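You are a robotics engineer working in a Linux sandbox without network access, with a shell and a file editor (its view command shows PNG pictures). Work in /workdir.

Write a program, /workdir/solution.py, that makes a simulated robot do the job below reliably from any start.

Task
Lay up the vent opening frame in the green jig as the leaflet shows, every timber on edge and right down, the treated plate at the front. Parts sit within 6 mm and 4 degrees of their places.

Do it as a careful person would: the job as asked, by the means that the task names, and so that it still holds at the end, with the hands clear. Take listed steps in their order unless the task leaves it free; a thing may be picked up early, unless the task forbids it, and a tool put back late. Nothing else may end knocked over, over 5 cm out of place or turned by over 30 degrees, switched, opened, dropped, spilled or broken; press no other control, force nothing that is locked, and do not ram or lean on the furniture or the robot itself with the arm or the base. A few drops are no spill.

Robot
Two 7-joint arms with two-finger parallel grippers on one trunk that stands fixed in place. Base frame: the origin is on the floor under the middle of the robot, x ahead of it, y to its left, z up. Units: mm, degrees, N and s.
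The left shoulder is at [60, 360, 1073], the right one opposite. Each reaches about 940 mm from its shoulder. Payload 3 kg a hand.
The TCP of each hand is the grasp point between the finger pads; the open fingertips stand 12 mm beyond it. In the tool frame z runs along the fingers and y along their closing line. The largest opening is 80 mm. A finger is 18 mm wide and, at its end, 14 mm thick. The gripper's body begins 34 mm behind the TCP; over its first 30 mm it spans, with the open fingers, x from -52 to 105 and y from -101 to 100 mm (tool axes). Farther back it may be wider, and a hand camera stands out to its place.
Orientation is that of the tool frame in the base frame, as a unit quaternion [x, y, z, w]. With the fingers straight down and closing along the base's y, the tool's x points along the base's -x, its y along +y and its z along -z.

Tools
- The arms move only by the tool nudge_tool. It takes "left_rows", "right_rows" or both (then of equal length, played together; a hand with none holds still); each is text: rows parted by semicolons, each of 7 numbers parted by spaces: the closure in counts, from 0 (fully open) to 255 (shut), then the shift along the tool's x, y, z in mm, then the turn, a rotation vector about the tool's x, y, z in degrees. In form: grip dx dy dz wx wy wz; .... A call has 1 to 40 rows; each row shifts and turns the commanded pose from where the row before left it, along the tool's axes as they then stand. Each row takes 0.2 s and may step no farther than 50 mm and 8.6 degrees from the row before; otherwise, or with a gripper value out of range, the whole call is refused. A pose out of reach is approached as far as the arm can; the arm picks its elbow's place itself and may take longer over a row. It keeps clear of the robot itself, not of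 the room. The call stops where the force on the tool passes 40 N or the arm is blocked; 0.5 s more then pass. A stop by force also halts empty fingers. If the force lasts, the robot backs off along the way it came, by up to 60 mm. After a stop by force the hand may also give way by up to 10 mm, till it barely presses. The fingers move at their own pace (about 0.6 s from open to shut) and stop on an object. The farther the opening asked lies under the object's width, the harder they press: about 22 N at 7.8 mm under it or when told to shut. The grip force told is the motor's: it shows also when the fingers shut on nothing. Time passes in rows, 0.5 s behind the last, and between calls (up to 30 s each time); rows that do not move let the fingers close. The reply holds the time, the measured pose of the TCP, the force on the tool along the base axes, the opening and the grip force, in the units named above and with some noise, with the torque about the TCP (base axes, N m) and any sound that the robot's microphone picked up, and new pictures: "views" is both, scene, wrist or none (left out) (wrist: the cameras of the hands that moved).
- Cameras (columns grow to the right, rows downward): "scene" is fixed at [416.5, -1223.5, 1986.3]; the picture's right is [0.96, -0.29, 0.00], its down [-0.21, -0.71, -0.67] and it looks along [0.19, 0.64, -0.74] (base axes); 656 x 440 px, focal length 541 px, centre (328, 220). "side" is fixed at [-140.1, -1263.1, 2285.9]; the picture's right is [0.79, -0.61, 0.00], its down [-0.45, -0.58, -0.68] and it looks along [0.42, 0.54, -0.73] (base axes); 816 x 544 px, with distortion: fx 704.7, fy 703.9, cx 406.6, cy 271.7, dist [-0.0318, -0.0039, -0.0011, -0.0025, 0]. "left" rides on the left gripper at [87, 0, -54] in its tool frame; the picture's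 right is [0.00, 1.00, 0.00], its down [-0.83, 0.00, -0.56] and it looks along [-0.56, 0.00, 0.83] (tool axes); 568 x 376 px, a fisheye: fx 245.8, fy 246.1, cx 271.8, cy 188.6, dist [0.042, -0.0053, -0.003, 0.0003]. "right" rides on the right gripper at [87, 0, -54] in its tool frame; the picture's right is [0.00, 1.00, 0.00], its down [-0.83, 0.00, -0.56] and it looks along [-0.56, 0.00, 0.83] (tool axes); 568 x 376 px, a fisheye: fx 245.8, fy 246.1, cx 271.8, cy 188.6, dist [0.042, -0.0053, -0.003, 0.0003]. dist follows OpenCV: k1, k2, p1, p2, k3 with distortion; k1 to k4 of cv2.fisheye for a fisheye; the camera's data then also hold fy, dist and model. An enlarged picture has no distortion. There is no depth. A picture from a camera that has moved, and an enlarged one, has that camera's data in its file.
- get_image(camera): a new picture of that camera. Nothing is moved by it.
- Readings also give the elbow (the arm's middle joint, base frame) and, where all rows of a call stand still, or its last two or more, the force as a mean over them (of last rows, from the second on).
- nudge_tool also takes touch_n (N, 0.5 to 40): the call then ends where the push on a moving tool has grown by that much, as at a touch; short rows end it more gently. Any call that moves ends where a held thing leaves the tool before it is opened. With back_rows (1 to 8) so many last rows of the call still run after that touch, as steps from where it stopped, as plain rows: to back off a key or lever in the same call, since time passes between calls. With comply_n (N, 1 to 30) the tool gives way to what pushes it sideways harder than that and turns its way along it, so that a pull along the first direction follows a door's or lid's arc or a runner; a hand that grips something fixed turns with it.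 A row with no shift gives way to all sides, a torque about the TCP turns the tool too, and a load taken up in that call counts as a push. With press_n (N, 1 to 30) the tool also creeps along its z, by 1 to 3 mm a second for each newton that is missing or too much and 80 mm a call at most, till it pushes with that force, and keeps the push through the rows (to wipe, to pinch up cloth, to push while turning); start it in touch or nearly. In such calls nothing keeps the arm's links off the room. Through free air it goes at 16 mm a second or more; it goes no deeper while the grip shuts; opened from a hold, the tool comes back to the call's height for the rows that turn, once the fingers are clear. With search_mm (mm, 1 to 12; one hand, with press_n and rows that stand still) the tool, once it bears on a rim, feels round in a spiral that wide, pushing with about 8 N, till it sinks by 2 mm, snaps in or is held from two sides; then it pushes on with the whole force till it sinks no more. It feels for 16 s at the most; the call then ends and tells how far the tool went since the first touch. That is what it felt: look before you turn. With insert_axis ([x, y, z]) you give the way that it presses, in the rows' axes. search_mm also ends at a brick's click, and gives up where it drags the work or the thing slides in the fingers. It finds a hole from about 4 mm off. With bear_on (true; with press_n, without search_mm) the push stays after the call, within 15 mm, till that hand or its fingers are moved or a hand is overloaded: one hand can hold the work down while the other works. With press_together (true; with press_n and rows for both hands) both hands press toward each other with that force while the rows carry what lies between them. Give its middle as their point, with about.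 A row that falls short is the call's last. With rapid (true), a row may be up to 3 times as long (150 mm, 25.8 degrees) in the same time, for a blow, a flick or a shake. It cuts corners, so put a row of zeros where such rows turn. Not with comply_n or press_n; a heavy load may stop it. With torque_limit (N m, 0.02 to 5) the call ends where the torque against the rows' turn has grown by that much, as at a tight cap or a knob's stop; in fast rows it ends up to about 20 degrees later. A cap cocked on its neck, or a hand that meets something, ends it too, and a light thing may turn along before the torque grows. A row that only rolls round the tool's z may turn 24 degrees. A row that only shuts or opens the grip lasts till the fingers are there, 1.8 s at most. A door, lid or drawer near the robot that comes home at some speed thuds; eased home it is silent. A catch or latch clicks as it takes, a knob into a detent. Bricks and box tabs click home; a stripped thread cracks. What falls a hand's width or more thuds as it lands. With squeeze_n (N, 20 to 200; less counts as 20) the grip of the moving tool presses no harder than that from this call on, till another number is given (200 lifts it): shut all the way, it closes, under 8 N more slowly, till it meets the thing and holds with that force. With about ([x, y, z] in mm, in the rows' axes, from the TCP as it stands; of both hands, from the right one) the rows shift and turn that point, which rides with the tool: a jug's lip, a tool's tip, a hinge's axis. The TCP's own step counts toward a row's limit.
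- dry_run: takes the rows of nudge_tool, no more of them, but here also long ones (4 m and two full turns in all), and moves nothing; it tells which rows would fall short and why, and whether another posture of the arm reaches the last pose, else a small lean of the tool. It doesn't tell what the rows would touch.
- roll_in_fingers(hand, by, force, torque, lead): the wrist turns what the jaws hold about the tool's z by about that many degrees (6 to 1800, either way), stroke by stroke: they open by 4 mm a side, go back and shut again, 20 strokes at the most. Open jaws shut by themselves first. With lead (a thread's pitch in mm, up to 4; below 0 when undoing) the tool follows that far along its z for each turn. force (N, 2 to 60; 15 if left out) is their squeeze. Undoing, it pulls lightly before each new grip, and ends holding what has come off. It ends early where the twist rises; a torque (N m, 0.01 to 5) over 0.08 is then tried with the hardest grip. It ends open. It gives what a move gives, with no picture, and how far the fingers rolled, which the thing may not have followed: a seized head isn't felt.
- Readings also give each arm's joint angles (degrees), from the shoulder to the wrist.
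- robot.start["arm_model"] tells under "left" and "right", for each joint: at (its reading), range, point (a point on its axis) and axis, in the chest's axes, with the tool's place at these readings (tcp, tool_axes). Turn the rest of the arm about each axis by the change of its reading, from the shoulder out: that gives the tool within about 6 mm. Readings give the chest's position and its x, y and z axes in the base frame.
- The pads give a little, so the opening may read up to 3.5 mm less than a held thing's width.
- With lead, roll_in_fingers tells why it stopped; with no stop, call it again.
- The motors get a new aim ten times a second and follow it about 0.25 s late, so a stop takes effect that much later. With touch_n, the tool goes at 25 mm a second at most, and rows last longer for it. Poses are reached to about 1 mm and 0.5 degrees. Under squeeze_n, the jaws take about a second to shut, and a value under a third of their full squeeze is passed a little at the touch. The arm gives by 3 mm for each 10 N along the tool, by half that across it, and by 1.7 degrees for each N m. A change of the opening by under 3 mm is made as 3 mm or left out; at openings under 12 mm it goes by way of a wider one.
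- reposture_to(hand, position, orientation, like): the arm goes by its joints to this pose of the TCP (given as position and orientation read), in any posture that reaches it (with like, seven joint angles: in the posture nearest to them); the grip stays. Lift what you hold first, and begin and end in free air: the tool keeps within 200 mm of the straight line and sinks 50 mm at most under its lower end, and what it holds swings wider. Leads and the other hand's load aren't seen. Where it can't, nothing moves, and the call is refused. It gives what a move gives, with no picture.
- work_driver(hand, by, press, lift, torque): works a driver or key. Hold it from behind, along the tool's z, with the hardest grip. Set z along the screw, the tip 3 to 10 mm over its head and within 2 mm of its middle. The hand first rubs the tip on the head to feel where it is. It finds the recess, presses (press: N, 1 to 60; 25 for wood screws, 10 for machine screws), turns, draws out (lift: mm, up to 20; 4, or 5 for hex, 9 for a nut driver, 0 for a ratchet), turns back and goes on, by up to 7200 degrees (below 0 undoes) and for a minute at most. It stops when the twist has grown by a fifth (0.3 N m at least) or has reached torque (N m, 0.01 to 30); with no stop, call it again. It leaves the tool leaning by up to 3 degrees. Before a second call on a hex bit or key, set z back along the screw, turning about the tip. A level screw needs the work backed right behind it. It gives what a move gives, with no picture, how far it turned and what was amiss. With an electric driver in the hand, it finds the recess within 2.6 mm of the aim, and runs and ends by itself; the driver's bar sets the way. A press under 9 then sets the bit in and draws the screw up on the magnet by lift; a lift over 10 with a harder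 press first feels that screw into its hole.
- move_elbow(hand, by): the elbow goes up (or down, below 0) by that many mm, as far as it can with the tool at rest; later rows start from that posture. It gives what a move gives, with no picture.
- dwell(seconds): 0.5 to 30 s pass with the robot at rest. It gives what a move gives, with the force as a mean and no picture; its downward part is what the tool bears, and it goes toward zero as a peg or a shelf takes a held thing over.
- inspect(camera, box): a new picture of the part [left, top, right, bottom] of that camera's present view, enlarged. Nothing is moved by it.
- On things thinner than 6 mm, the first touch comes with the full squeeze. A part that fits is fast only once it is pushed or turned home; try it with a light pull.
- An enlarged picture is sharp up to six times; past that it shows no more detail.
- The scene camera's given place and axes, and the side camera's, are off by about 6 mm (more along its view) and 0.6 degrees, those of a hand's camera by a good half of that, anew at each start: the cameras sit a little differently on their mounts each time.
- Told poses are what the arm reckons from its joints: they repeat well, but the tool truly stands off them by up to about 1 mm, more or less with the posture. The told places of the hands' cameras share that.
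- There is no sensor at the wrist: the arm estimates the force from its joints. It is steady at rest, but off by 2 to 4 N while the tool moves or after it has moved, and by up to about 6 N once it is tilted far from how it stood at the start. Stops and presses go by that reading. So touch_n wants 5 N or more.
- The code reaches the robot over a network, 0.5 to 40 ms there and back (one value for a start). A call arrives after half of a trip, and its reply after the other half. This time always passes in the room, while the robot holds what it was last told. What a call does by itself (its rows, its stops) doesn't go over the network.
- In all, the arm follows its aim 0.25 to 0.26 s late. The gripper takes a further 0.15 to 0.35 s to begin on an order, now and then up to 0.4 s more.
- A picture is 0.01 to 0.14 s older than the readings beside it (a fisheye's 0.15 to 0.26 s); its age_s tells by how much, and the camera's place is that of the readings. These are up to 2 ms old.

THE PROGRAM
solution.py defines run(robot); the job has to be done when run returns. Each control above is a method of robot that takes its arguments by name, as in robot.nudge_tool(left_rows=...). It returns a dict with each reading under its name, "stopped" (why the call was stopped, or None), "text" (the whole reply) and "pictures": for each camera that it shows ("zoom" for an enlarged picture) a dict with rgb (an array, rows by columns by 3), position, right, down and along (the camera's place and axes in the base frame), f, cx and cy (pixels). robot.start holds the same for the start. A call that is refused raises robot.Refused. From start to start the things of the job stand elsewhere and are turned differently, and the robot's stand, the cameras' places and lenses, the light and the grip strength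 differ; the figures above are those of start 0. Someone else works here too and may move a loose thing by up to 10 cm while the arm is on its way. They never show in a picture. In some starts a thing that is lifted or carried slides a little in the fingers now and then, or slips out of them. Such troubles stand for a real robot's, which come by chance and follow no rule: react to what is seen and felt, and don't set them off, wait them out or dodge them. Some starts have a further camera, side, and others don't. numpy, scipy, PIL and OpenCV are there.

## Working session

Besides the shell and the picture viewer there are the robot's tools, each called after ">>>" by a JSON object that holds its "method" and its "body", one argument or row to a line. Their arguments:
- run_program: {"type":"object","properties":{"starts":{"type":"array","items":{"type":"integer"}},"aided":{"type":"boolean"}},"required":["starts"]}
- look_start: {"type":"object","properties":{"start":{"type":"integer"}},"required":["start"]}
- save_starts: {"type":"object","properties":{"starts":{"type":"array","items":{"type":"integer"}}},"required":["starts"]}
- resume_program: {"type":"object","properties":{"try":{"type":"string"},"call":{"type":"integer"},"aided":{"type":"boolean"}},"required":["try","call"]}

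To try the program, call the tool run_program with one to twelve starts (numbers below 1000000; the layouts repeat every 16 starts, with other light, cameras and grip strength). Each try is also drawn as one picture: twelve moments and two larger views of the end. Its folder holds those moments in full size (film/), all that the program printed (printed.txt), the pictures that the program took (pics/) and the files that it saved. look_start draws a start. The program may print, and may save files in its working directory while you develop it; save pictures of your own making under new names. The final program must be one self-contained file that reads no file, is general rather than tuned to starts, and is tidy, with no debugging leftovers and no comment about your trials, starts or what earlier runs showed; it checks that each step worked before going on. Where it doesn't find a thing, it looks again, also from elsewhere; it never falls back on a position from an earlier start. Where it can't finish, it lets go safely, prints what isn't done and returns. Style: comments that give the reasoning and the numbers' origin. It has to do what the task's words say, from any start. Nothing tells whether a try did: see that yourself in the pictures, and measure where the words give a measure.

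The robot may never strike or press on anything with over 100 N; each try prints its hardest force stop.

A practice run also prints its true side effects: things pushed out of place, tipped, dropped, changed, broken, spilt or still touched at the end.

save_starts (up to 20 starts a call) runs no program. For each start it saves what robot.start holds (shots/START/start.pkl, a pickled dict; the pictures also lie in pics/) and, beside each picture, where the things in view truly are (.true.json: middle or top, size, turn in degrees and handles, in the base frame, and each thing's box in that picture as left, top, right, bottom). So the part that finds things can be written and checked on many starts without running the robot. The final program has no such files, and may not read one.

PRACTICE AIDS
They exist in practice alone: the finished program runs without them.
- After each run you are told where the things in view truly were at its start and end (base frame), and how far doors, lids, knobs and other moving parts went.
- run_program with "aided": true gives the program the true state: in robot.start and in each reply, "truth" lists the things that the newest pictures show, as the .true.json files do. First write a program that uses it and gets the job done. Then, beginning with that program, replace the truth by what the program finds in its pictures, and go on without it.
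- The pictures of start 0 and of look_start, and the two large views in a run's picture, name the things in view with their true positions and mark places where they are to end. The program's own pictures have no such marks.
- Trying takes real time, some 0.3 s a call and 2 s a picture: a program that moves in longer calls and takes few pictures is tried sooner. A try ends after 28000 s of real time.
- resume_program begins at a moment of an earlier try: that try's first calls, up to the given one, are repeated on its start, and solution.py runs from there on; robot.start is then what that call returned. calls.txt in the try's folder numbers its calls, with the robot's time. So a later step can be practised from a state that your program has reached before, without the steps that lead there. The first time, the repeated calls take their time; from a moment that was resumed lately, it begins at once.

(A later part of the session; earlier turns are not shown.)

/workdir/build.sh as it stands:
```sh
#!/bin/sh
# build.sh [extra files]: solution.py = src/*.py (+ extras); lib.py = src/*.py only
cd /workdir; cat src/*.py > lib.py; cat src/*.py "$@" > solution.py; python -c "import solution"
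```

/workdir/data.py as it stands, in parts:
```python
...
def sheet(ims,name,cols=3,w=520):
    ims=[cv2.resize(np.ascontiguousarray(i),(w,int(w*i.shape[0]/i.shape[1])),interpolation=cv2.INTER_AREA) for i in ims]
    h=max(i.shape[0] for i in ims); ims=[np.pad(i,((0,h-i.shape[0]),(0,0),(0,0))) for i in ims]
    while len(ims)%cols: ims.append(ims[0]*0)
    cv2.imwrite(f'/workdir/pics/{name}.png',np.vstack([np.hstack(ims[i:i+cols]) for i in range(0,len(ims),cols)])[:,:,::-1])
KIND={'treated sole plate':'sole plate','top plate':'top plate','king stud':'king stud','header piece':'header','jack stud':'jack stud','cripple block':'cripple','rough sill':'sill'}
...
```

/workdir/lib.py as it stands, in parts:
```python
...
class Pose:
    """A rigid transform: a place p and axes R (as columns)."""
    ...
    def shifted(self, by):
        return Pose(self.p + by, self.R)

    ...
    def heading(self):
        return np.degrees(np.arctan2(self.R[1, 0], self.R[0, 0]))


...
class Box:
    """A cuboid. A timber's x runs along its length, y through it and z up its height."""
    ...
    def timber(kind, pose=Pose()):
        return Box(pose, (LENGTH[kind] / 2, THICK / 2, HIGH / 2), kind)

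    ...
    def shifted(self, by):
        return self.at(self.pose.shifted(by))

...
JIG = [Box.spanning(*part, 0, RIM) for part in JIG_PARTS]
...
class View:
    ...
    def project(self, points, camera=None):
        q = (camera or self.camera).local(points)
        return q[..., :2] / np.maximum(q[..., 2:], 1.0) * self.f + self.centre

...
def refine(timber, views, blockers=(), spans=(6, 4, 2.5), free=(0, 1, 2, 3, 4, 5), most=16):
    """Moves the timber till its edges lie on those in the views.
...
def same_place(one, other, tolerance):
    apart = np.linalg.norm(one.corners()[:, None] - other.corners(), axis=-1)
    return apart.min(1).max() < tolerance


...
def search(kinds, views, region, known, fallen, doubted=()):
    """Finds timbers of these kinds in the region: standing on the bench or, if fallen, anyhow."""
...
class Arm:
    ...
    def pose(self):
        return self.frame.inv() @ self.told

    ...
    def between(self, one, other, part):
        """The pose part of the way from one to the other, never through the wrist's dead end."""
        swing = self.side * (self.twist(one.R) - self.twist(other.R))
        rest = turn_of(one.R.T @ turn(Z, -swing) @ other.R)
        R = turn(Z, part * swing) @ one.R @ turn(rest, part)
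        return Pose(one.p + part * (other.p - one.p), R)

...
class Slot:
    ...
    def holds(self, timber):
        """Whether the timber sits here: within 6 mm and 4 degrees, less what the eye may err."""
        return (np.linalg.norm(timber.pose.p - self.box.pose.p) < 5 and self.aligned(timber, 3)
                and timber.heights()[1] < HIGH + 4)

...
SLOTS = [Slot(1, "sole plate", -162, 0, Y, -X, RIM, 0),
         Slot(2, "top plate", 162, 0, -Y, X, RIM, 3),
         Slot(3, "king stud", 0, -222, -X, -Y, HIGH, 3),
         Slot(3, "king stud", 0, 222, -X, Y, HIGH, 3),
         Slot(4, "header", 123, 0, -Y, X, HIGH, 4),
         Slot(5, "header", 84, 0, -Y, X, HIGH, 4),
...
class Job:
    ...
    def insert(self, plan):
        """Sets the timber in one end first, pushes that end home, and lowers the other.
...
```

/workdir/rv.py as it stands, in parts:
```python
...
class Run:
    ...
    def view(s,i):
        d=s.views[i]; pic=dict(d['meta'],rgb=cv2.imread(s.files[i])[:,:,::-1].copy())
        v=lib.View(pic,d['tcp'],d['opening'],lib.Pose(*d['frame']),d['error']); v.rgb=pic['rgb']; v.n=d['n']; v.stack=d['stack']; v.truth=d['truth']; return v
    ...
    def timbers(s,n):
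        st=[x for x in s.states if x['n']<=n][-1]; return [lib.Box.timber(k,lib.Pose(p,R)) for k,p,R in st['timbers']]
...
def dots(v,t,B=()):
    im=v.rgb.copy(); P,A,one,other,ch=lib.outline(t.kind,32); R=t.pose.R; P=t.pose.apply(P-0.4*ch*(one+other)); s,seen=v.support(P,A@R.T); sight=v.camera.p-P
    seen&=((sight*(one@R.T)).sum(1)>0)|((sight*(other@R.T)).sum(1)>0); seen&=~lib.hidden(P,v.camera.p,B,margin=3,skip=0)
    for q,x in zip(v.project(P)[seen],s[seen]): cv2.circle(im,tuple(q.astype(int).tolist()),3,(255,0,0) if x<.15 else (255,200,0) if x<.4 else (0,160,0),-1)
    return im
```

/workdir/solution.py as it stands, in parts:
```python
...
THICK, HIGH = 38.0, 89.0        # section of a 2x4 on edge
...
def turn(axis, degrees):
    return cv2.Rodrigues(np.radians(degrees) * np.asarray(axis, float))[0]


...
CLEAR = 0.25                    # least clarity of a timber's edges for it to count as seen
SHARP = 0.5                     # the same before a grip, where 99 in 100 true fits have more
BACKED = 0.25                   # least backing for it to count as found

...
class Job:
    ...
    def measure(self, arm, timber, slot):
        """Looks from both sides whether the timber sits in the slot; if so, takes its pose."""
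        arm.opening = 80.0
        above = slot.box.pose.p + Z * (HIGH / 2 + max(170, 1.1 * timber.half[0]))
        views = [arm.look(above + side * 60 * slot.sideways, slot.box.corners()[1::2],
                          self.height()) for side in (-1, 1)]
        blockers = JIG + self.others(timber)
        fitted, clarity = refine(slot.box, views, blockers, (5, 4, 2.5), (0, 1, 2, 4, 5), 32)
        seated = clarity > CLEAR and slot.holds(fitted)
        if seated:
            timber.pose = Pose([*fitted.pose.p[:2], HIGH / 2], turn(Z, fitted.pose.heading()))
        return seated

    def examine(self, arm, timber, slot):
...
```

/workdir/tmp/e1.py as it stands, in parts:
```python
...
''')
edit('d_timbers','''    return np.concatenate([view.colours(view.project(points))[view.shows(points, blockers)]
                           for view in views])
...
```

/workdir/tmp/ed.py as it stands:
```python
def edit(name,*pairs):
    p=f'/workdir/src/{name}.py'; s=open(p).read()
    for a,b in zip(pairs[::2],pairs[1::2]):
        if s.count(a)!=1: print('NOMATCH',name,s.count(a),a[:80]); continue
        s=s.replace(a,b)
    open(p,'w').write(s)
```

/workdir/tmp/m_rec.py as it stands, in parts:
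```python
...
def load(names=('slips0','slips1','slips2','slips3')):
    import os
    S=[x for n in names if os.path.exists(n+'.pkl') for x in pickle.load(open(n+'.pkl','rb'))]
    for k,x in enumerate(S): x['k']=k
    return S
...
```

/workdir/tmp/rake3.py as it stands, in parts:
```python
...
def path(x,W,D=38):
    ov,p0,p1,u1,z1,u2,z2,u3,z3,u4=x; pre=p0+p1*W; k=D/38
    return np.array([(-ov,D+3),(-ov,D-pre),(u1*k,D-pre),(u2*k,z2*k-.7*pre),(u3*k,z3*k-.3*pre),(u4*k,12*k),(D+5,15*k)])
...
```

View /workdir/pics/a.png

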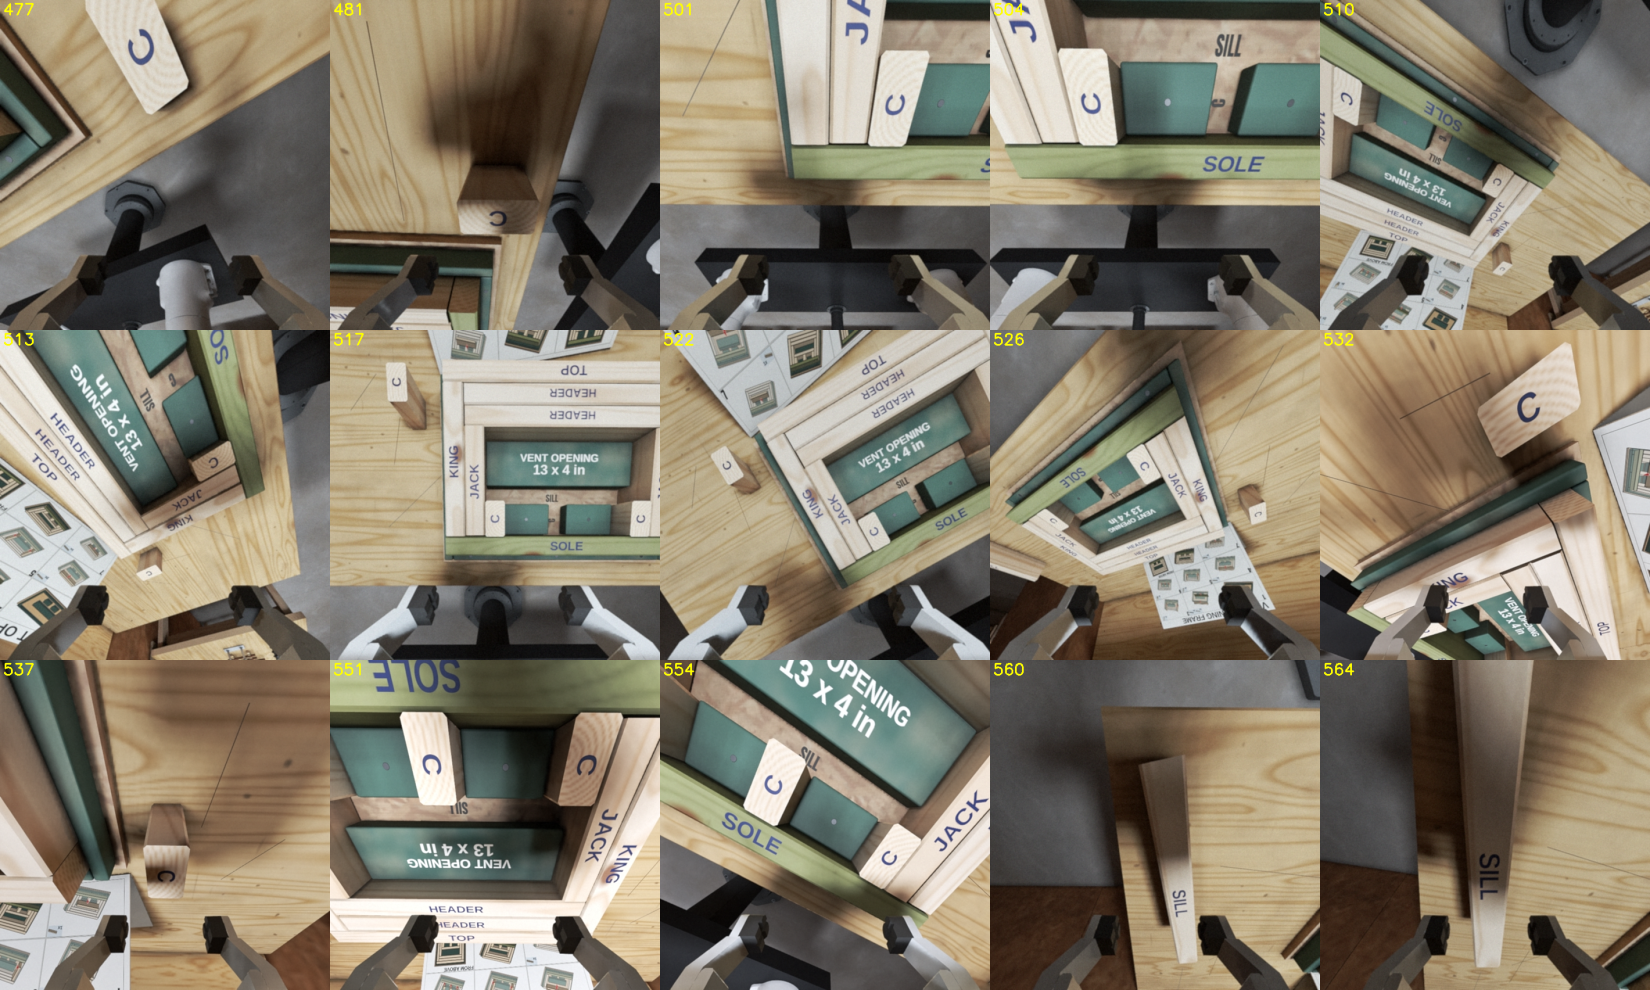

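```bash
cd /workdir; ./build.sh tmp/dbg.py; grep -n "def holds" -A16 src/*.py
```

```text
src/f_plan.py:36:    def holds(self, timber):
src/f_plan.py-37-        """Whether the timber sits here: within 6 mm and 4 degrees, less what the eye may err."""
src/f_plan.py-38-        return (np.linalg.norm(timber.pose.p - self.box.pose.p) < 5 and self.aligned(timber, 3)
src/f_plan.py-39-                and timber.heights()[1] < HIGH + 4)
src/f_plan.py-40-
src/f_plan.py-41-    def aligned(self, timber, degrees):
src/f_plan.py-42-        cosines = abs(np.diag(self.box.pose.R.T @ timber.pose.R))
src/f_plan.py-43-        return timber.kind == self.kind and cosines.min() > np.cos(np.radians(degrees))
src/f_plan.py-44-
src/f_plan.py-45-    def lacks(self, timber):
src/f_plan.py-46-        """How far the timber has yet to slide to be home; 0 if that wouldn't bring it here."""
src/f_plan.py-47-        way = self.box.pose.p - timber.pose.p
src/f_plan.py-48-        short = way @ self.home
src/f_plan.py-49-        near = 0 < short < 60 and np.linalg.norm(way - short * self.home) < 7
src/f_plan.py-50-        return short if near and self.aligned(timber, 15) else 0
src/f_plan.py-51-
src/f_plan.py-52-    def overhang(self, timber):
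```

>>> {"method": "run_program", "body": {
  "starts": [403],
  "aided": true
}}

```text
start 403: the program ran to its end; ended at 958 s after 533 calls; force stops 0; side effects: none; picture: runs/058_start403/film.png
truly, at the start (base frame, mm): treated sole plate middle [742.0, 255.0, 844.0], turned 2.0 degrees; top plate middle [807.0, -550.0, 844.0], turned 2.0 degrees; king stud middle [617.0, 169.0, 844.0], turned 3.0 degrees; king stud middle [845.0, -464.0, 844.0], turned 3.0 degrees; header piece middle [711.0, 345.0, 844.0], turned 2.0 degrees; header piece middle [769.0, -628.0, 844.0], turned 0.0 degrees; jack stud middle [565.0, 454.0, 844.0], turned 6.0 degrees; jack stud middle [846.0, 451.0, 844.0], turned 15.0 degrees; cripple block middle [866.0, 185.0, 844.0], turned 1.0 degrees; cripple block middle [600.0, -484.0, 844.0], turned 5.0 degrees; cripple block middle [511.0, -533.0, 844.0], turned 3.0 degrees; rough sill middle [636.0, -754.0, 844.0], turned 11.0 degrees
truly, at the end (base frame, mm): treated sole plate middle [548.0, -149.0, 862.0], turned -90.0 degrees; top plate middle [873.0, -151.0, 862.0], turned 90.0 degrees; king stud middle [711.0, 73.0, 862.0], turned 0.0 degrees; king stud middle [711.0, -372.0, 862.0], turned 0.0 degrees; header piece middle [796.0, -149.0, 862.0], turned 90.0 degrees; header piece middle [835.0, -151.0, 862.0], turned 90.0 degrees; jack stud middle [673.0, 34.0, 862.0], turned 0.0 degrees; jack stud middle [671.0, -333.0, 862.0], turned 0.0 degrees; cripple block middle [603.0, -149.0, 862.0], turned 0.0 degrees; cripple block middle [603.0, -295.0, 862.0], turned 0.0 degrees; cripple block middle [602.0, -5.0, 862.0], turned 0.0 degrees; rough sill middle [659.0, -149.0, 862.0],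 turned 90.0 degrees
Looking again, as a timber doesn't sit as it should
The frame is laid up.
[446] MISHAP a timber doesn't sit as it should [-107.  144.   44.]
[533] END 740s real, 115 views, open 0
```

```bash
cd /workdir; ./build.sh; awk '$1>=415 && $1<=470' runs/058_start403/log.txt | cut -c1-190; cat > tmp/ex.py <<'E'
import re,glob,numpy as np
rows=[]
for f in sorted(glob.glob('/workdir/runs/0[45]*_start*/log.txt')):
    run=f.split('/')[-2]
    if int(run[:3])<47: continue
    for l in open(f):
        m=re.search(r'^\s*(\d+).*exam (.+?) \[(.*?)\] h(\S+) t(\S+) err \[(.*?)\] yaw (\S+) truetilt (\S+) clarity (\S+)',l)
        if m:
            e=np.array(m[6].split(),float); rows.append((run,int(m[1]),m[2],np.round(e).tolist(),float(m[5]),float(m[7]),int(m[8]),float(m[9])))
print(len(rows))
for r in rows:
    if r[4]>1.6 or abs(r[5])>1.6 or np.abs(r[3]).max()>2.5 or r[7]<0.4: print(r)
E
python tmp/ex.py | head -60
```

```text
 417   738   exam cripple [-108.8 -145.    45.1] h179.8 t0.1 err [-1.8  0.   1.1] yaw -0.2 truetilt 0 clarity 0.95
 417   738 PICK right cripple [-200.  -383.9   26.5] h2.0 t0.0 err [-1.  -0.9  0.5] yaw -1.0 truetilt 0 d8 L0 u0 o80 r0 -> slot [-76.  140.  162.5]
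 420   743   fit 1 cripple [-201.  -383.4   26.5] h2.8 t0.0 err [-2.  -0.4  0.5] yaw -0.2 truetilt 0 clarity 0.94
 424   747   fit 2 cripple [-200.4 -383.6   26.5] h2.9 t0.0 err [-1.4 -0.6  0.5] yaw -0.1 truetilt 0 clarity 0.85
 426   751   feel False tcp [-200.1 -383.7   62.3] F [-1.3  0.8 -1.8] 
 427   753   took 70.0 32.9 cripple [-200.1 -383.7   26.6] h3.0 t0.0 err [-1.1 -0.7 -0.4] yaw -0.0 truetilt 0
 431   767   feel False tcp [-80.8 143.6 149.6] F [ 0.3  0.1 -2.1] cripple [-80.7 143.6 113.8] h-0.1 t0.2 err [-1.7 -0.4  0.8] yaw -0.1 truetilt 0
 432   771   feel False tcp [-80.7 144.2  81.9] F [-0.8  1.  -2.8] cripple [-80.6 144.2  46.1] h-0.1 t0.2 err [-1.6  0.2  0.1] yaw -0.1 truetilt 0
 434   775 HOME right cripple [-80.  144.   44.5] h180.0 t0.0 err [-1.   0.   0.5] yaw 0.0 truetilt 0
 438   784   feel False tcp [-28.7 138.2  59.8] F [-0.4  1.9 -1.9] 
 439   787   feel False tcp [-64.3 137.8  60.2] F [ 2.7  0.7 -1. ] 
 446   795   exam cripple [-107.6  144.7   44.6] h-179.7 t0.7 err [ 0.4 -0.3  0.6] yaw 0.3 truetilt 0 clarity 0.12
 446   795 MISHAP a timber doesn't sit as it should [-107.  144.   44.]
 447   796 RESCAN [-107.   144.    44.5] ['cripple']
 467   826   loose cripple [-110.7  147.4   53.2] h179.9 t0.5 err [-2.7  2.4  9.2] yaw -0.1 truetilt 0
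 467   826   missing []
707
('047_start65', 483, 'cripple', [-0.0, -0.0, 1.0], 0.3, -0.5, 0, 0.03)
('047_start75', 387, 'jack stud', [-2.0, -0.0, 3.0], 0.1, 0.1, 0, 0.91)
('047_start78', 964, 'cripple', [-0.0, 144.0, 1.0], 0.2, 0.1, 0, 0.96)
('047_start81', 620, 'sill', [-117.0, 606.0, 19.0], 0.0, 79.1, 0, 0.94)
('048_start88', 1237, 'sill', [-25.0, 607.0, 19.0], 0.2, -89.2, 0, 0.89)
('048_start89', 175, 'top plate', [9.0, -6.0, 1.0], 1.5, 0.5, 0, 0.18)
('048_start94', 706, 'jack stud', [-1.0, -0.0, -26.0], 0.1, -0.2, 180, 0.88)
('048_start94', 735, 'cripple', [-13.0, 189.0, 19.0], 0.3, -7.1, 0, 0.96)
('048_start94', 764, 'cripple', [-272.0, -196.0, 18.0], 0.0, -4.8, 0, 0.97)
('048_start94', 790, 'cripple', [-12.0, 332.0, 19.0], 0.3, -7.2, 0, 0.96)
('048_start94', 822, 'sill', [-48.0, 585.0, 19.0], 0.0, 85.1, 0, 0.9)
('055_start301', 337, 'king stud', [-1.0, 2.0, -2.0], 1.9, -2.0, 0, 0.45)
('055_start301', 422, 'king stud', [-0.0, 1.0, 1.0], 0.6, -1.8, 0, 0.47)
('055_start302', 658, 'jack stud', [-10.0, 3.0, -44.0], 3.2, 13.9, 39, 0.52)
('055_start302', 686, 'king stud', [-3.0, 2.0, 1.0], 1.5, -0.3, 3, 0.7)
('055_start302', 966, 'cripple', [1.0, -144.0, 0.0], 0.4, 0.0, 180, 0.86)
('055_start302', 1031, 'sill', [-48.0, 584.0, 19.0], 0.1, 84.9, 0, 0.94)
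('055_start304', 342, 'header', [-1.0, -3.0, 1.0], 0.7, 0.2, 0, 0.84)
('055_start307', 566, 'jack stud', [-0.0, 0.0, -27.0], 0.4, -0.4, 180, 0.9)
('055_start307', 734, 'cripple', [-0.0, 289.0, 0.0], 0.0, 1.5, 180, 0.99)
('055_start307', 760, 'cripple', [1.0, 145.0, 0.0], 0.2, -0.1, 180, 0.96)
('055_start307', 792, 'sill', [22.0, 602.0, 20.0], 0.0, 79.1, 0, 0.93)
('056_start320', 336, 'jack stud', [0.0, 0.0, 3.0], 0.5, 0.1, 0, 0.86)
('056_start322', 1181, 'cripple', [0.0, -142.0, 0.0], 0.2, -0.2, 0, 0.98)
('056_start324', 751, 'sill', [-38.0, 606.0, 19.0], 0.2, 86.9, 0, 0.93)
('056_start325', 249, 'header', [-1.0, -3.0, 0.0], 0.9, 0.0, 0, 0.82)
('056_start326', 717, 'cripple', [-0.0, 0.0, 3.0], 0.1, -0.1, 0, 0.97)
('058_start403', 446, 'cripple', [0.0, -0.0, 1.0], 0.7, 0.3, 0, 0.12)
```

```bash
cd /workdir; cat > tmp/p403.py <<'E'
import sys; sys.path.insert(0,'/workdir')
import os; os.chdir('/workdir')
from rv import *
from lib import *
np.set_printoptions(suppress=True,linewidth=200,precision=2)
ims=[]
for run,n in (('058_start403',446),('047_start65',483)):
    r=Run(run); V=r.between(n-5,n); T=r.timbers(n+1)
    print([(v.n,v.camera.p.round().tolist()) for v in V])
    for t in T: print('  ',t.kind,t.pose.p,round(t.pose.heading(),1))
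    slot=min([s for s in SLOTS if s.kind=='cripple'],key=lambda s:-sum(v.camera.p[:2]@s.box.pose.p[:2]/np.linalg.norm(s.box.pose.p[:2]) for v in V))
    B=JIG+[t for t in T if not same_place(t,slot.box,20)]
    f,c=refine(slot.box,V,B,(5,4,2.5),(0,1,2,4,5),32); print(f.pose.p,c)
    for v in V:
        im=dots(v,f,B); u,w=v.project(f.pose.p[None]+[0,0,44])[0].astype(int); ims.append(np.pad(im,((150,150),(150,150),(0,0)))[w:w+300,u:u+300])
sheet(ims,'a',4,400)
E
OMP_NUM_THREADS=1 python tmp/p403.py
```

```text
[(443, [-110.0, 207.0, 258.0]), (446, [-110.0, 87.0, 259.0])]
   sill [ -74.64 -605.49   26.5 ] 10.9
   cripple [153.93 335.36  26.5 ] 0.3
   sole plate [-161.22   -0.01   44.5 ] 90.0
   top plate [162.31  -0.37  44.5 ] -89.9
   king stud [ -0.03 222.04  44.5 ] 180.0
   king stud [   0.59 -221.5    44.5 ] -180.0
   header [122.17  -1.83  44.5 ] -89.9
   header [83.99  2.41 44.5 ] -90.3
   jack stud [-38.4  183.74  44.5 ] -180.0
   jack stud [ -39.87 -182.79   44.5 ] -180.0
   cripple [-108.8  -144.99   44.5 ] 179.8
[-107.55  144.67   44.62] 0.11522015027003363
[(480, [-107.0, -84.0, 259.0]), (483, [-107.0, -204.0, 259.0])]
   sill [  64.29 -604.97   26.5 ] 11.0
   cripple [-228.15 -336.43   26.5 ] 174.4
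   cripple [117.19 321.75  26.5 ] 3.8
   sole plate [-161.53    0.3    44.5 ] 90.0
   top plate [162.89  -0.73  44.5 ] -89.9
   king stud [ -0.37 221.41  44.5 ] 179.9
   king stud [  -1.11 -221.48   44.5 ] -179.8
   header [122.18  -2.11  44.5 ] -90.0
   header [83.49 -0.42 44.5 ] -89.6
   jack stud [-40.74 182.56  44.5 ] -179.8
   jack stud [ -38.06 -182.03   44.5 ] 179.4
[-108.29 -144.     45.24] 0.02971344302932266
```

View /workdir/pics/a.png

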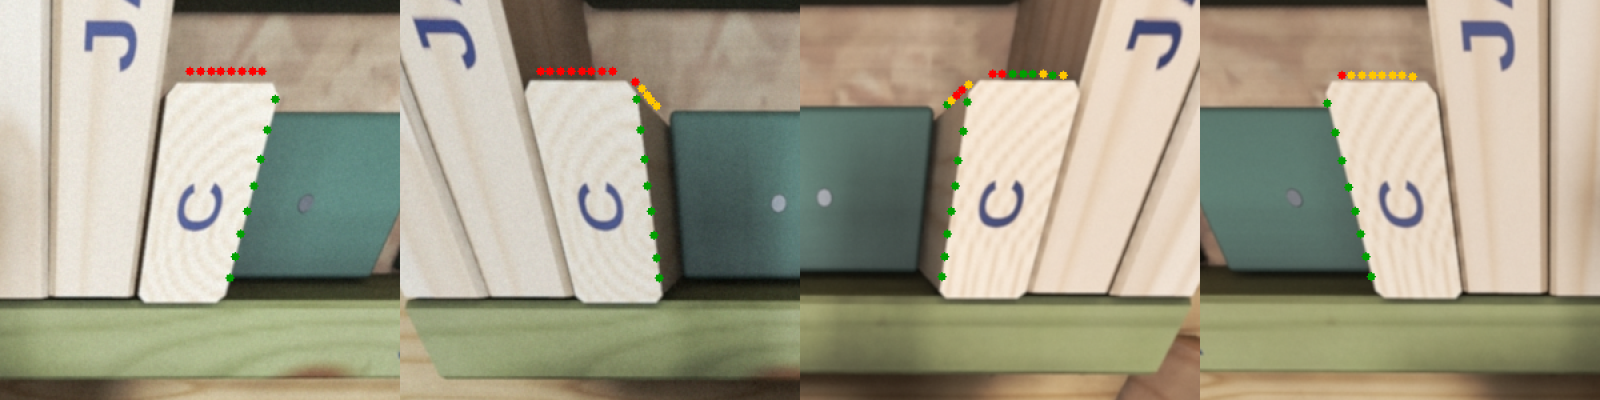

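```bash
cd /workdir; sed -n 1,100p src/f_plan.py; cat > tmp/ex2.py <<'E'
import sys; sys.path.insert(0,'/workdir')
import os; os.chdir('/workdir')
from rv import *
from lib import *
np.set_printoptions(suppress=True,linewidth=200,precision=1)
part=int(sys.argv[1]); out=[]
runs=[d for d in sorted(glob.glob('runs/0[45]*_start*')) if int(d[5:8]) in (47,48,51,55,56,58) and os.path.exists(d+'/dbg.pkl')]
for d in runs[part::2]:
    r=Run(d); idx=[i for i,v in enumerate(r.views) if 'examine' in v['stack']]
    for a,b in zip(idx[::2],idx[1::2]):
        V=[r.view(a),r.view(b)]; T=r.timbers(V[0].n); mid=(V[0].camera.p+V[1].camera.p)/2
        later=[s for s in r.states if s['n']>=V[1].n][0]
        new=[s for s in SLOTS if not any(map(s.holds,T))]
        if not new: continue
        now=[Box.timber(k,Pose(p,R)) for k,p,R in later['timbers']]
        got=[s for s in new if any(map(s.holds,now))]
        slot=got[0] if got else min(new,key=lambda s:np.linalg.norm((s.box.pose.p-mid)[:2])+100*(s.step-new[0].step))
        tr=[x for x in V[1].truth if KIND.get(x['name'])==slot.kind]
        x=min(tr,key=lambda x:np.linalg.norm(np.array(x['centre'])-(711,-150,818)-slot.box.pose.p),default=None)
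        if x is None: continue
        c=np.array(x['centre'])-(711,-150,818)
        B=JIG+[t for t in T if any(s.holds(t) for s in SLOTS) and not same_place(t,slot.box,20)]
        F=[refine(slot.box.shifted(o*slot.toward),V,B,(5,4,2.5),(0,1,2,4,5),32) for o in (0,-2,2)]
        out.append((d[5:],V[1].n,slot.kind,c-slot.box.pose.p,x['tilt'],[(f.pose.p-c,cl,slot.holds(f)) for f,cl in F]))
pickle.dump(out,open(f'tmp/ex2_{part}.pkl','wb'))
E
export OMP_NUM_THREADS=1; (python tmp/ex2.py 0 & python tmp/ex2.py 1; wait); python - <<'E'
import pickle,numpy as np
np.set_printoptions(suppress=True,linewidth=200,precision=1)
O=pickle.load(open('tmp/ex2_0.pkl','rb'))+pickle.load(open('tmp/ex2_1.pkl','rb')); print(len(O))
G=[o for o in O if np.linalg.norm(o[3])<5]
for name,pick in (('first',lambda F:F[0]),('best',lambda F:max(F,key=lambda f:f[1]))):
    e=np.array([np.linalg.norm(pick(o[5])[0]) for o in G]); c=np.array([pick(o[5])[1] for o in G]); h=np.array([pick(o[5])[2] for o in G])
    print(name,len(G),'err',np.percentile(e,[50,90,99,100]),'clar',np.percentile(c,[0,1,5,50])*100,'rejected',((c<=.25)|~h).sum())
for o in O:
    if np.linalg.norm(o[3])>=5: print(o[:5],[(round(f[1],2),bool(f[2])) for f in o[5]])
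E
```

```text
# ---------------------------------------------------------------- planning

DIP = 12.0                      # how deep an end is set in before it is pushed home
SHORT = 27.0                    # room for an open finger between a timber and its neighbour
LEANS = range(-30, 31, 5)       # of a hand that grips, about its closing line
DEPTHS = (18, 12, 8, 4)         # of its TCP under the top of the timber
HEADROOM = 24.0                 # under a carried timber, which may slide in the fingers


class Slot:
    """A timber's place in the jig, and the way into it.

    The end that points toward goes in first, at the height entry, where the timber first
    meets something; it is then aside by so many mm from the wall that it comes to lie beside.
    """

    def __init__(self, step, kind, x, y, toward, beside, entry, aside):
        self.step, self.kind, self.toward, self.beside = step, kind, toward, beside
        self.entry, self.aside = entry, aside
        self.sideways = np.cross(Z, toward)
        self.box = Box.timber(kind, Pose((x, y, HIGH / 2), axes_from(toward, self.sideways)))
        self.shaft = Box(self.box.pose.shifted(HIGH * Z), self.box.half + (0, 0, HIGH - 5))
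        # Leading by two dips keeps the other end a dip clear. A cripple's far end is free.
        self.tilt = 0.0 if kind == "cripple" else np.degrees(2 * DIP / LENGTH[kind])
        self.home = toward if kind == "cripple" else beside     # the way in which it can slide

    def posed(self, flip, roll, height, along=0.0, across=0.0, tilt=0.0):
        """The timber on its way in. It rolls toward the robot where the arm is too short."""
        foot = self.box.pose.p * (1, 1, 0)
        pose = self.box.pose @ Pose(R=turn(Z, flip))
        pose = pose.turned(Y, -roll, foot - X * THICK / 2)
        pose = pose.turned(self.sideways, tilt, foot + self.toward * self.box.half[0] + Z * DIP)
        return pose.shifted(Z * height + along * self.toward + across * self.beside)

    def holds(self, timber):
        """Whether the timber sits here: within 6 mm and 4 degrees, less what the eye may err."""
        return (np.linalg.norm(timber.pose.p - self.box.pose.p) < 5 and self.aligned(timber, 3)
                and timber.heights()[1] < HIGH + 4)

    def aligned(self, timber, degrees):
        cosines = abs(np.diag(self.box.pose.R.T @ timber.pose.R))
        return timber.kind == self.kind and cosines.min() > np.cos(np.radians(degrees))

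    def lacks(self, timber):
        """How far the timber has yet to slide to be home; 0 if that wouldn't bring it here."""
        way = self.box.pose.p - timber.pose.p
        short = way @ self.home
        near = 0 < short < 60 and np.linalg.norm(way - short * self.home) < 7
        return short if near and self.aligned(timber, 15) else 0

    def overhang(self, timber):
        """How far the timber has to slide lengthwise for a raised end to drop in; or else 0."""
        along, across, up = self.box.pose.local(timber.pose.p)
        near = abs(along) < self.box.half[0] and abs(across) < 60 and up > 4
        return along if near and self.aligned(timber, 15) else 0


# In the leaflet's order. The places follow from the jig, with 1 mm of play at every joint.
SLOTS = [Slot(1, "sole plate", -162, 0, Y, -X, RIM, 0),
         Slot(2, "top plate", 162, 0, -Y, X, RIM, 3),
         Slot(3, "king stud", 0, -222, -X, -Y, HIGH, 3),
         Slot(3, "king stud", 0, 222, -X, Y, HIGH, 3),
         Slot(4, "header", 123, 0, -Y, X, HIGH, 4),
         Slot(5, "header", 84, 0, -Y, X, HIGH, 4),
         Slot(6, "jack stud", -39, 183, -X, Y, HIGH, 4),
         Slot(6, "jack stud", -39, -183, -X, -Y, HIGH, 4),
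         Slot(7, "cripple", -107, 144, -X, Y, HIGH, 4),
         Slot(7, "cripple", -107, -144, -X, -Y, HIGH, 4),
         Slot(8, "cripple", -107, 0, -X, 0 * Y, HIGH, 0),
         Slot(9, "sill", -52, 0, -Y, -X, HIGH, 4)]
FRAME = [slot.box for slot in SLOTS]

Grasp = collections.namedtuple("Grasp", "cost tool opening")   # the tool in the timber's frame


class Carry(collections.namedtuple("Carry", "cost arm timber grasp goal slot flip roll short way",
                                   defaults=(None, 0, 0, 0, None))):
    """A timber is lifted, and taken to above its slot or to a free spot."""

    def contact(self):
        return self.timber.pose @ self.grasp.tool

    def end(self):
        return self.goal.p

    def room(self):
        last = self.slot.posed(self.flip, self.roll, 0) if self.slot else self.goal
        return (lift(self.timber) + hand_boxes(self.contact(), self.grasp.opening)
                + [self.timber.at(last)] + hand_boxes(last @ self.grasp.tool, self.grasp.opening))


def upright(timber):
    """The pose of the same timber, its axes relabelled so that z doesn't point down."""
    return timber.pose @ Pose(R=turn(X, 180 * (timber.pose.R[2, 2] < 0)))


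def face_up(timber):
    """In the timber's frame, axes whose z stands on the face to grip it from, and its size in them.

662
first 642 err [1.  1.6 2.6 3.5] clar [ 3.  61.5 72.  86.4] rejected 3
best 642 err [1.  1.9 3.4 4.4] clar [48.8 64.  73.5 86.8] rejected 1
('047_start81', 620, 'sill', array([ 116. , -605. ,  -18.5]), 0) [(np.float64(0.94), True), (np.float64(0.94), True), (np.float64(0.47), True)]
('048_start89', 175, 'top plate', array([-8. ,  0. , -0.5]), 0) [(np.float64(0.18), False), (np.float64(0.16), True), (np.float64(0.17), False)]
('055_start302', 658, 'jack stud', array([10. , -3. , 43.5]), 39) [(np.float64(0.52), False), (np.float64(0.53), False), (np.float64(0.3), True)]
('055_start302', 966, 'cripple', array([ -2. , 144. ,   0.5]), 180) [(np.float64(0.86), True), (np.float64(0.86), True), (np.float64(0.86), True)]
('055_start302', 1031, 'sill', array([  47. , -585. ,  -18.5]), 0) [(np.float64(0.94), True), (np.float64(0.94), True), (np.float64(0.94), True)]
('056_start322', 1181, 'cripple', array([ -2. , 143. ,  -0.5]), 0) [(np.float64(0.98), True), (np.float64(0.98), True), (np.float64(0.98), True)]
('056_start324', 751, 'sill', array([  37. , -606. ,  -18.5]), 0) [(np.float64(0.93), True), (np.float64(0.93), True), (np.float64(0.93), True)]
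('047_start78', 964, 'cripple', array([  -2. , -144. ,   -0.5]), 0) [(np.float64(0.96), True), (np.float64(0.15), True), (np.float64(0.96), True)]
('048_start88', 954, 'jack stud', array([-57. , 423. , -18.5]), 0) [(np.float64(0.33), True), (np.float64(0.34), True), (np.float64(0.27), False)]
('048_start88', 1237, 'sill', array([  24. , -608. ,  -18.5]), 0) [(np.float64(0.89), True), (np.float64(0.78), True), (np.float64(0.89), True)]
('048_start94', 706, 'jack stud', array([ 0. ,  0. , 26.5]), 180) [(np.float64(0.88), True), (np.float64(0.88), True), (np.float64(0.88), True)]
('048_start94', 735, 'cripple', array([  11. , -189. ,  -18.5]), 0) [(np.float64(0.96), True), (np.float64(0.96), True), (np.float64(0.96), True)]
('048_start94', 764, 'cripple', array([269. , 195. , -18.5]), 0) [(np.float64(0.97), True), (np.float64(0.06), True), (np.float64(0.97), True)]
('048_start94', 790, 'cripple', array([  11. , -333. ,  -18.5]), 0) [(np.float64(0.96), True), (np.float64(0.96), True), (np.float64(0.96), True)]
('048_start94', 822, 'sill', array([  47. , -585. ,  -18.5]), 0) [(np.float64(0.9), True), (np.float64(0.9), True), (np.float64(0.9), True)]
('055_start307', 566, 'jack stud', array([ 1. ,  0. , 27.5]), 180) [(np.float64(0.9), True), (np.float64(0.89), True), (np.float64(0.89), True)]
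('055_start307', 734, 'cripple', array([  -2. , -289. ,    0.5]), 180) [(np.float64(0.99), True), (np.float64(0.07), True), (np.float64(0.99), True)]
('055_start307', 760, 'cripple', array([  -2. , -145. ,    0.5]), 180) [(np.float64(0.96), True), (np.float64(0.96), True), (np.float64(0.96), True)]
('055_start307', 792, 'sill', array([ -23. , -604. ,  -18.5]), 0) [(np.float64(0.93), True), (np.float64(0.93), True), (np.float64(0.93), True)]
('056_start329', 439, 'jack stud', array([-108. ,  413. ,  -18.5]), 0) [(np.float64(0.24), True), (np.float64(0.23), True), (np.float64(0.24), True)]
```

```bash
cd /workdir/tmp; python - <<'E'
import pickle,numpy as np
O=pickle.load(open('ex2_0.pkl','rb'))+pickle.load(open('ex2_1.pkl','rb'))
G=[o for o in O if np.linalg.norm(o[3])<5]
P=[next((f for f in o[5] if f[1]>0.45 and f[2]),None) for o in G]
print('rejected',[(o[0],o[1],o[2],[(round(f[1],2),bool(f[2])) for f in o[5]]) for o,p in zip(G,P) if p is None],'err',np.percentile([np.linalg.norm(p[0]) for p in P if p],[50,90,99,100]))
from ed import edit
edit('d_timbers',
'''SHARP = 0.5                     # the same before a grip, where 99 in 100 true fits have more
''','''SHARP = 0.45                    # the same in a close look, where 99 in 100 true fits have more
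''')
edit('g_job',
'''        fitted, clarity = refine(slot.box, views, blockers, (5, 4, 2.5), (0, 1, 2, 4, 5), 32)
        seated = clarity > CLEAR and slot.holds(fitted)
        if seated:
            timber.pose = Pose([*fitted.pose.p[:2], HIGH / 2], turn(Z, fitted.pose.heading()))
        return seated
''','''        # An end may be mistaken for the chamfer beside it; the fit is then begun 2 mm off.
        for guess in (slot.box.shifted(off * slot.toward) for off in (0, -2, 2)):
            fitted, clarity = refine(guess, views, blockers, (5, 4, 2.5), (0, 1, 2, 4, 5), 32)
            if clarity > SHARP and slot.holds(fitted):
                timber.pose = Pose([*fitted.pose.p[:2], HIGH / 2], turn(Z, fitted.pose.heading()))
                return True
        return False
''')
E
cd ..; ./build.sh; awk 'length>100' solution.py; python -c "import solution"; cp solution.py tmp/solution_059.py; rm -rf tmp/src_v7; cp -r src tmp/src_v7
```

```text
rejected [('047_start74', 418, 'jack stud', [(np.float64(0.8), False), (np.float64(0.72), False), (np.float64(0.39), False)])] err [0.98035491 1.56958416 2.58129592 3.45643589]
```

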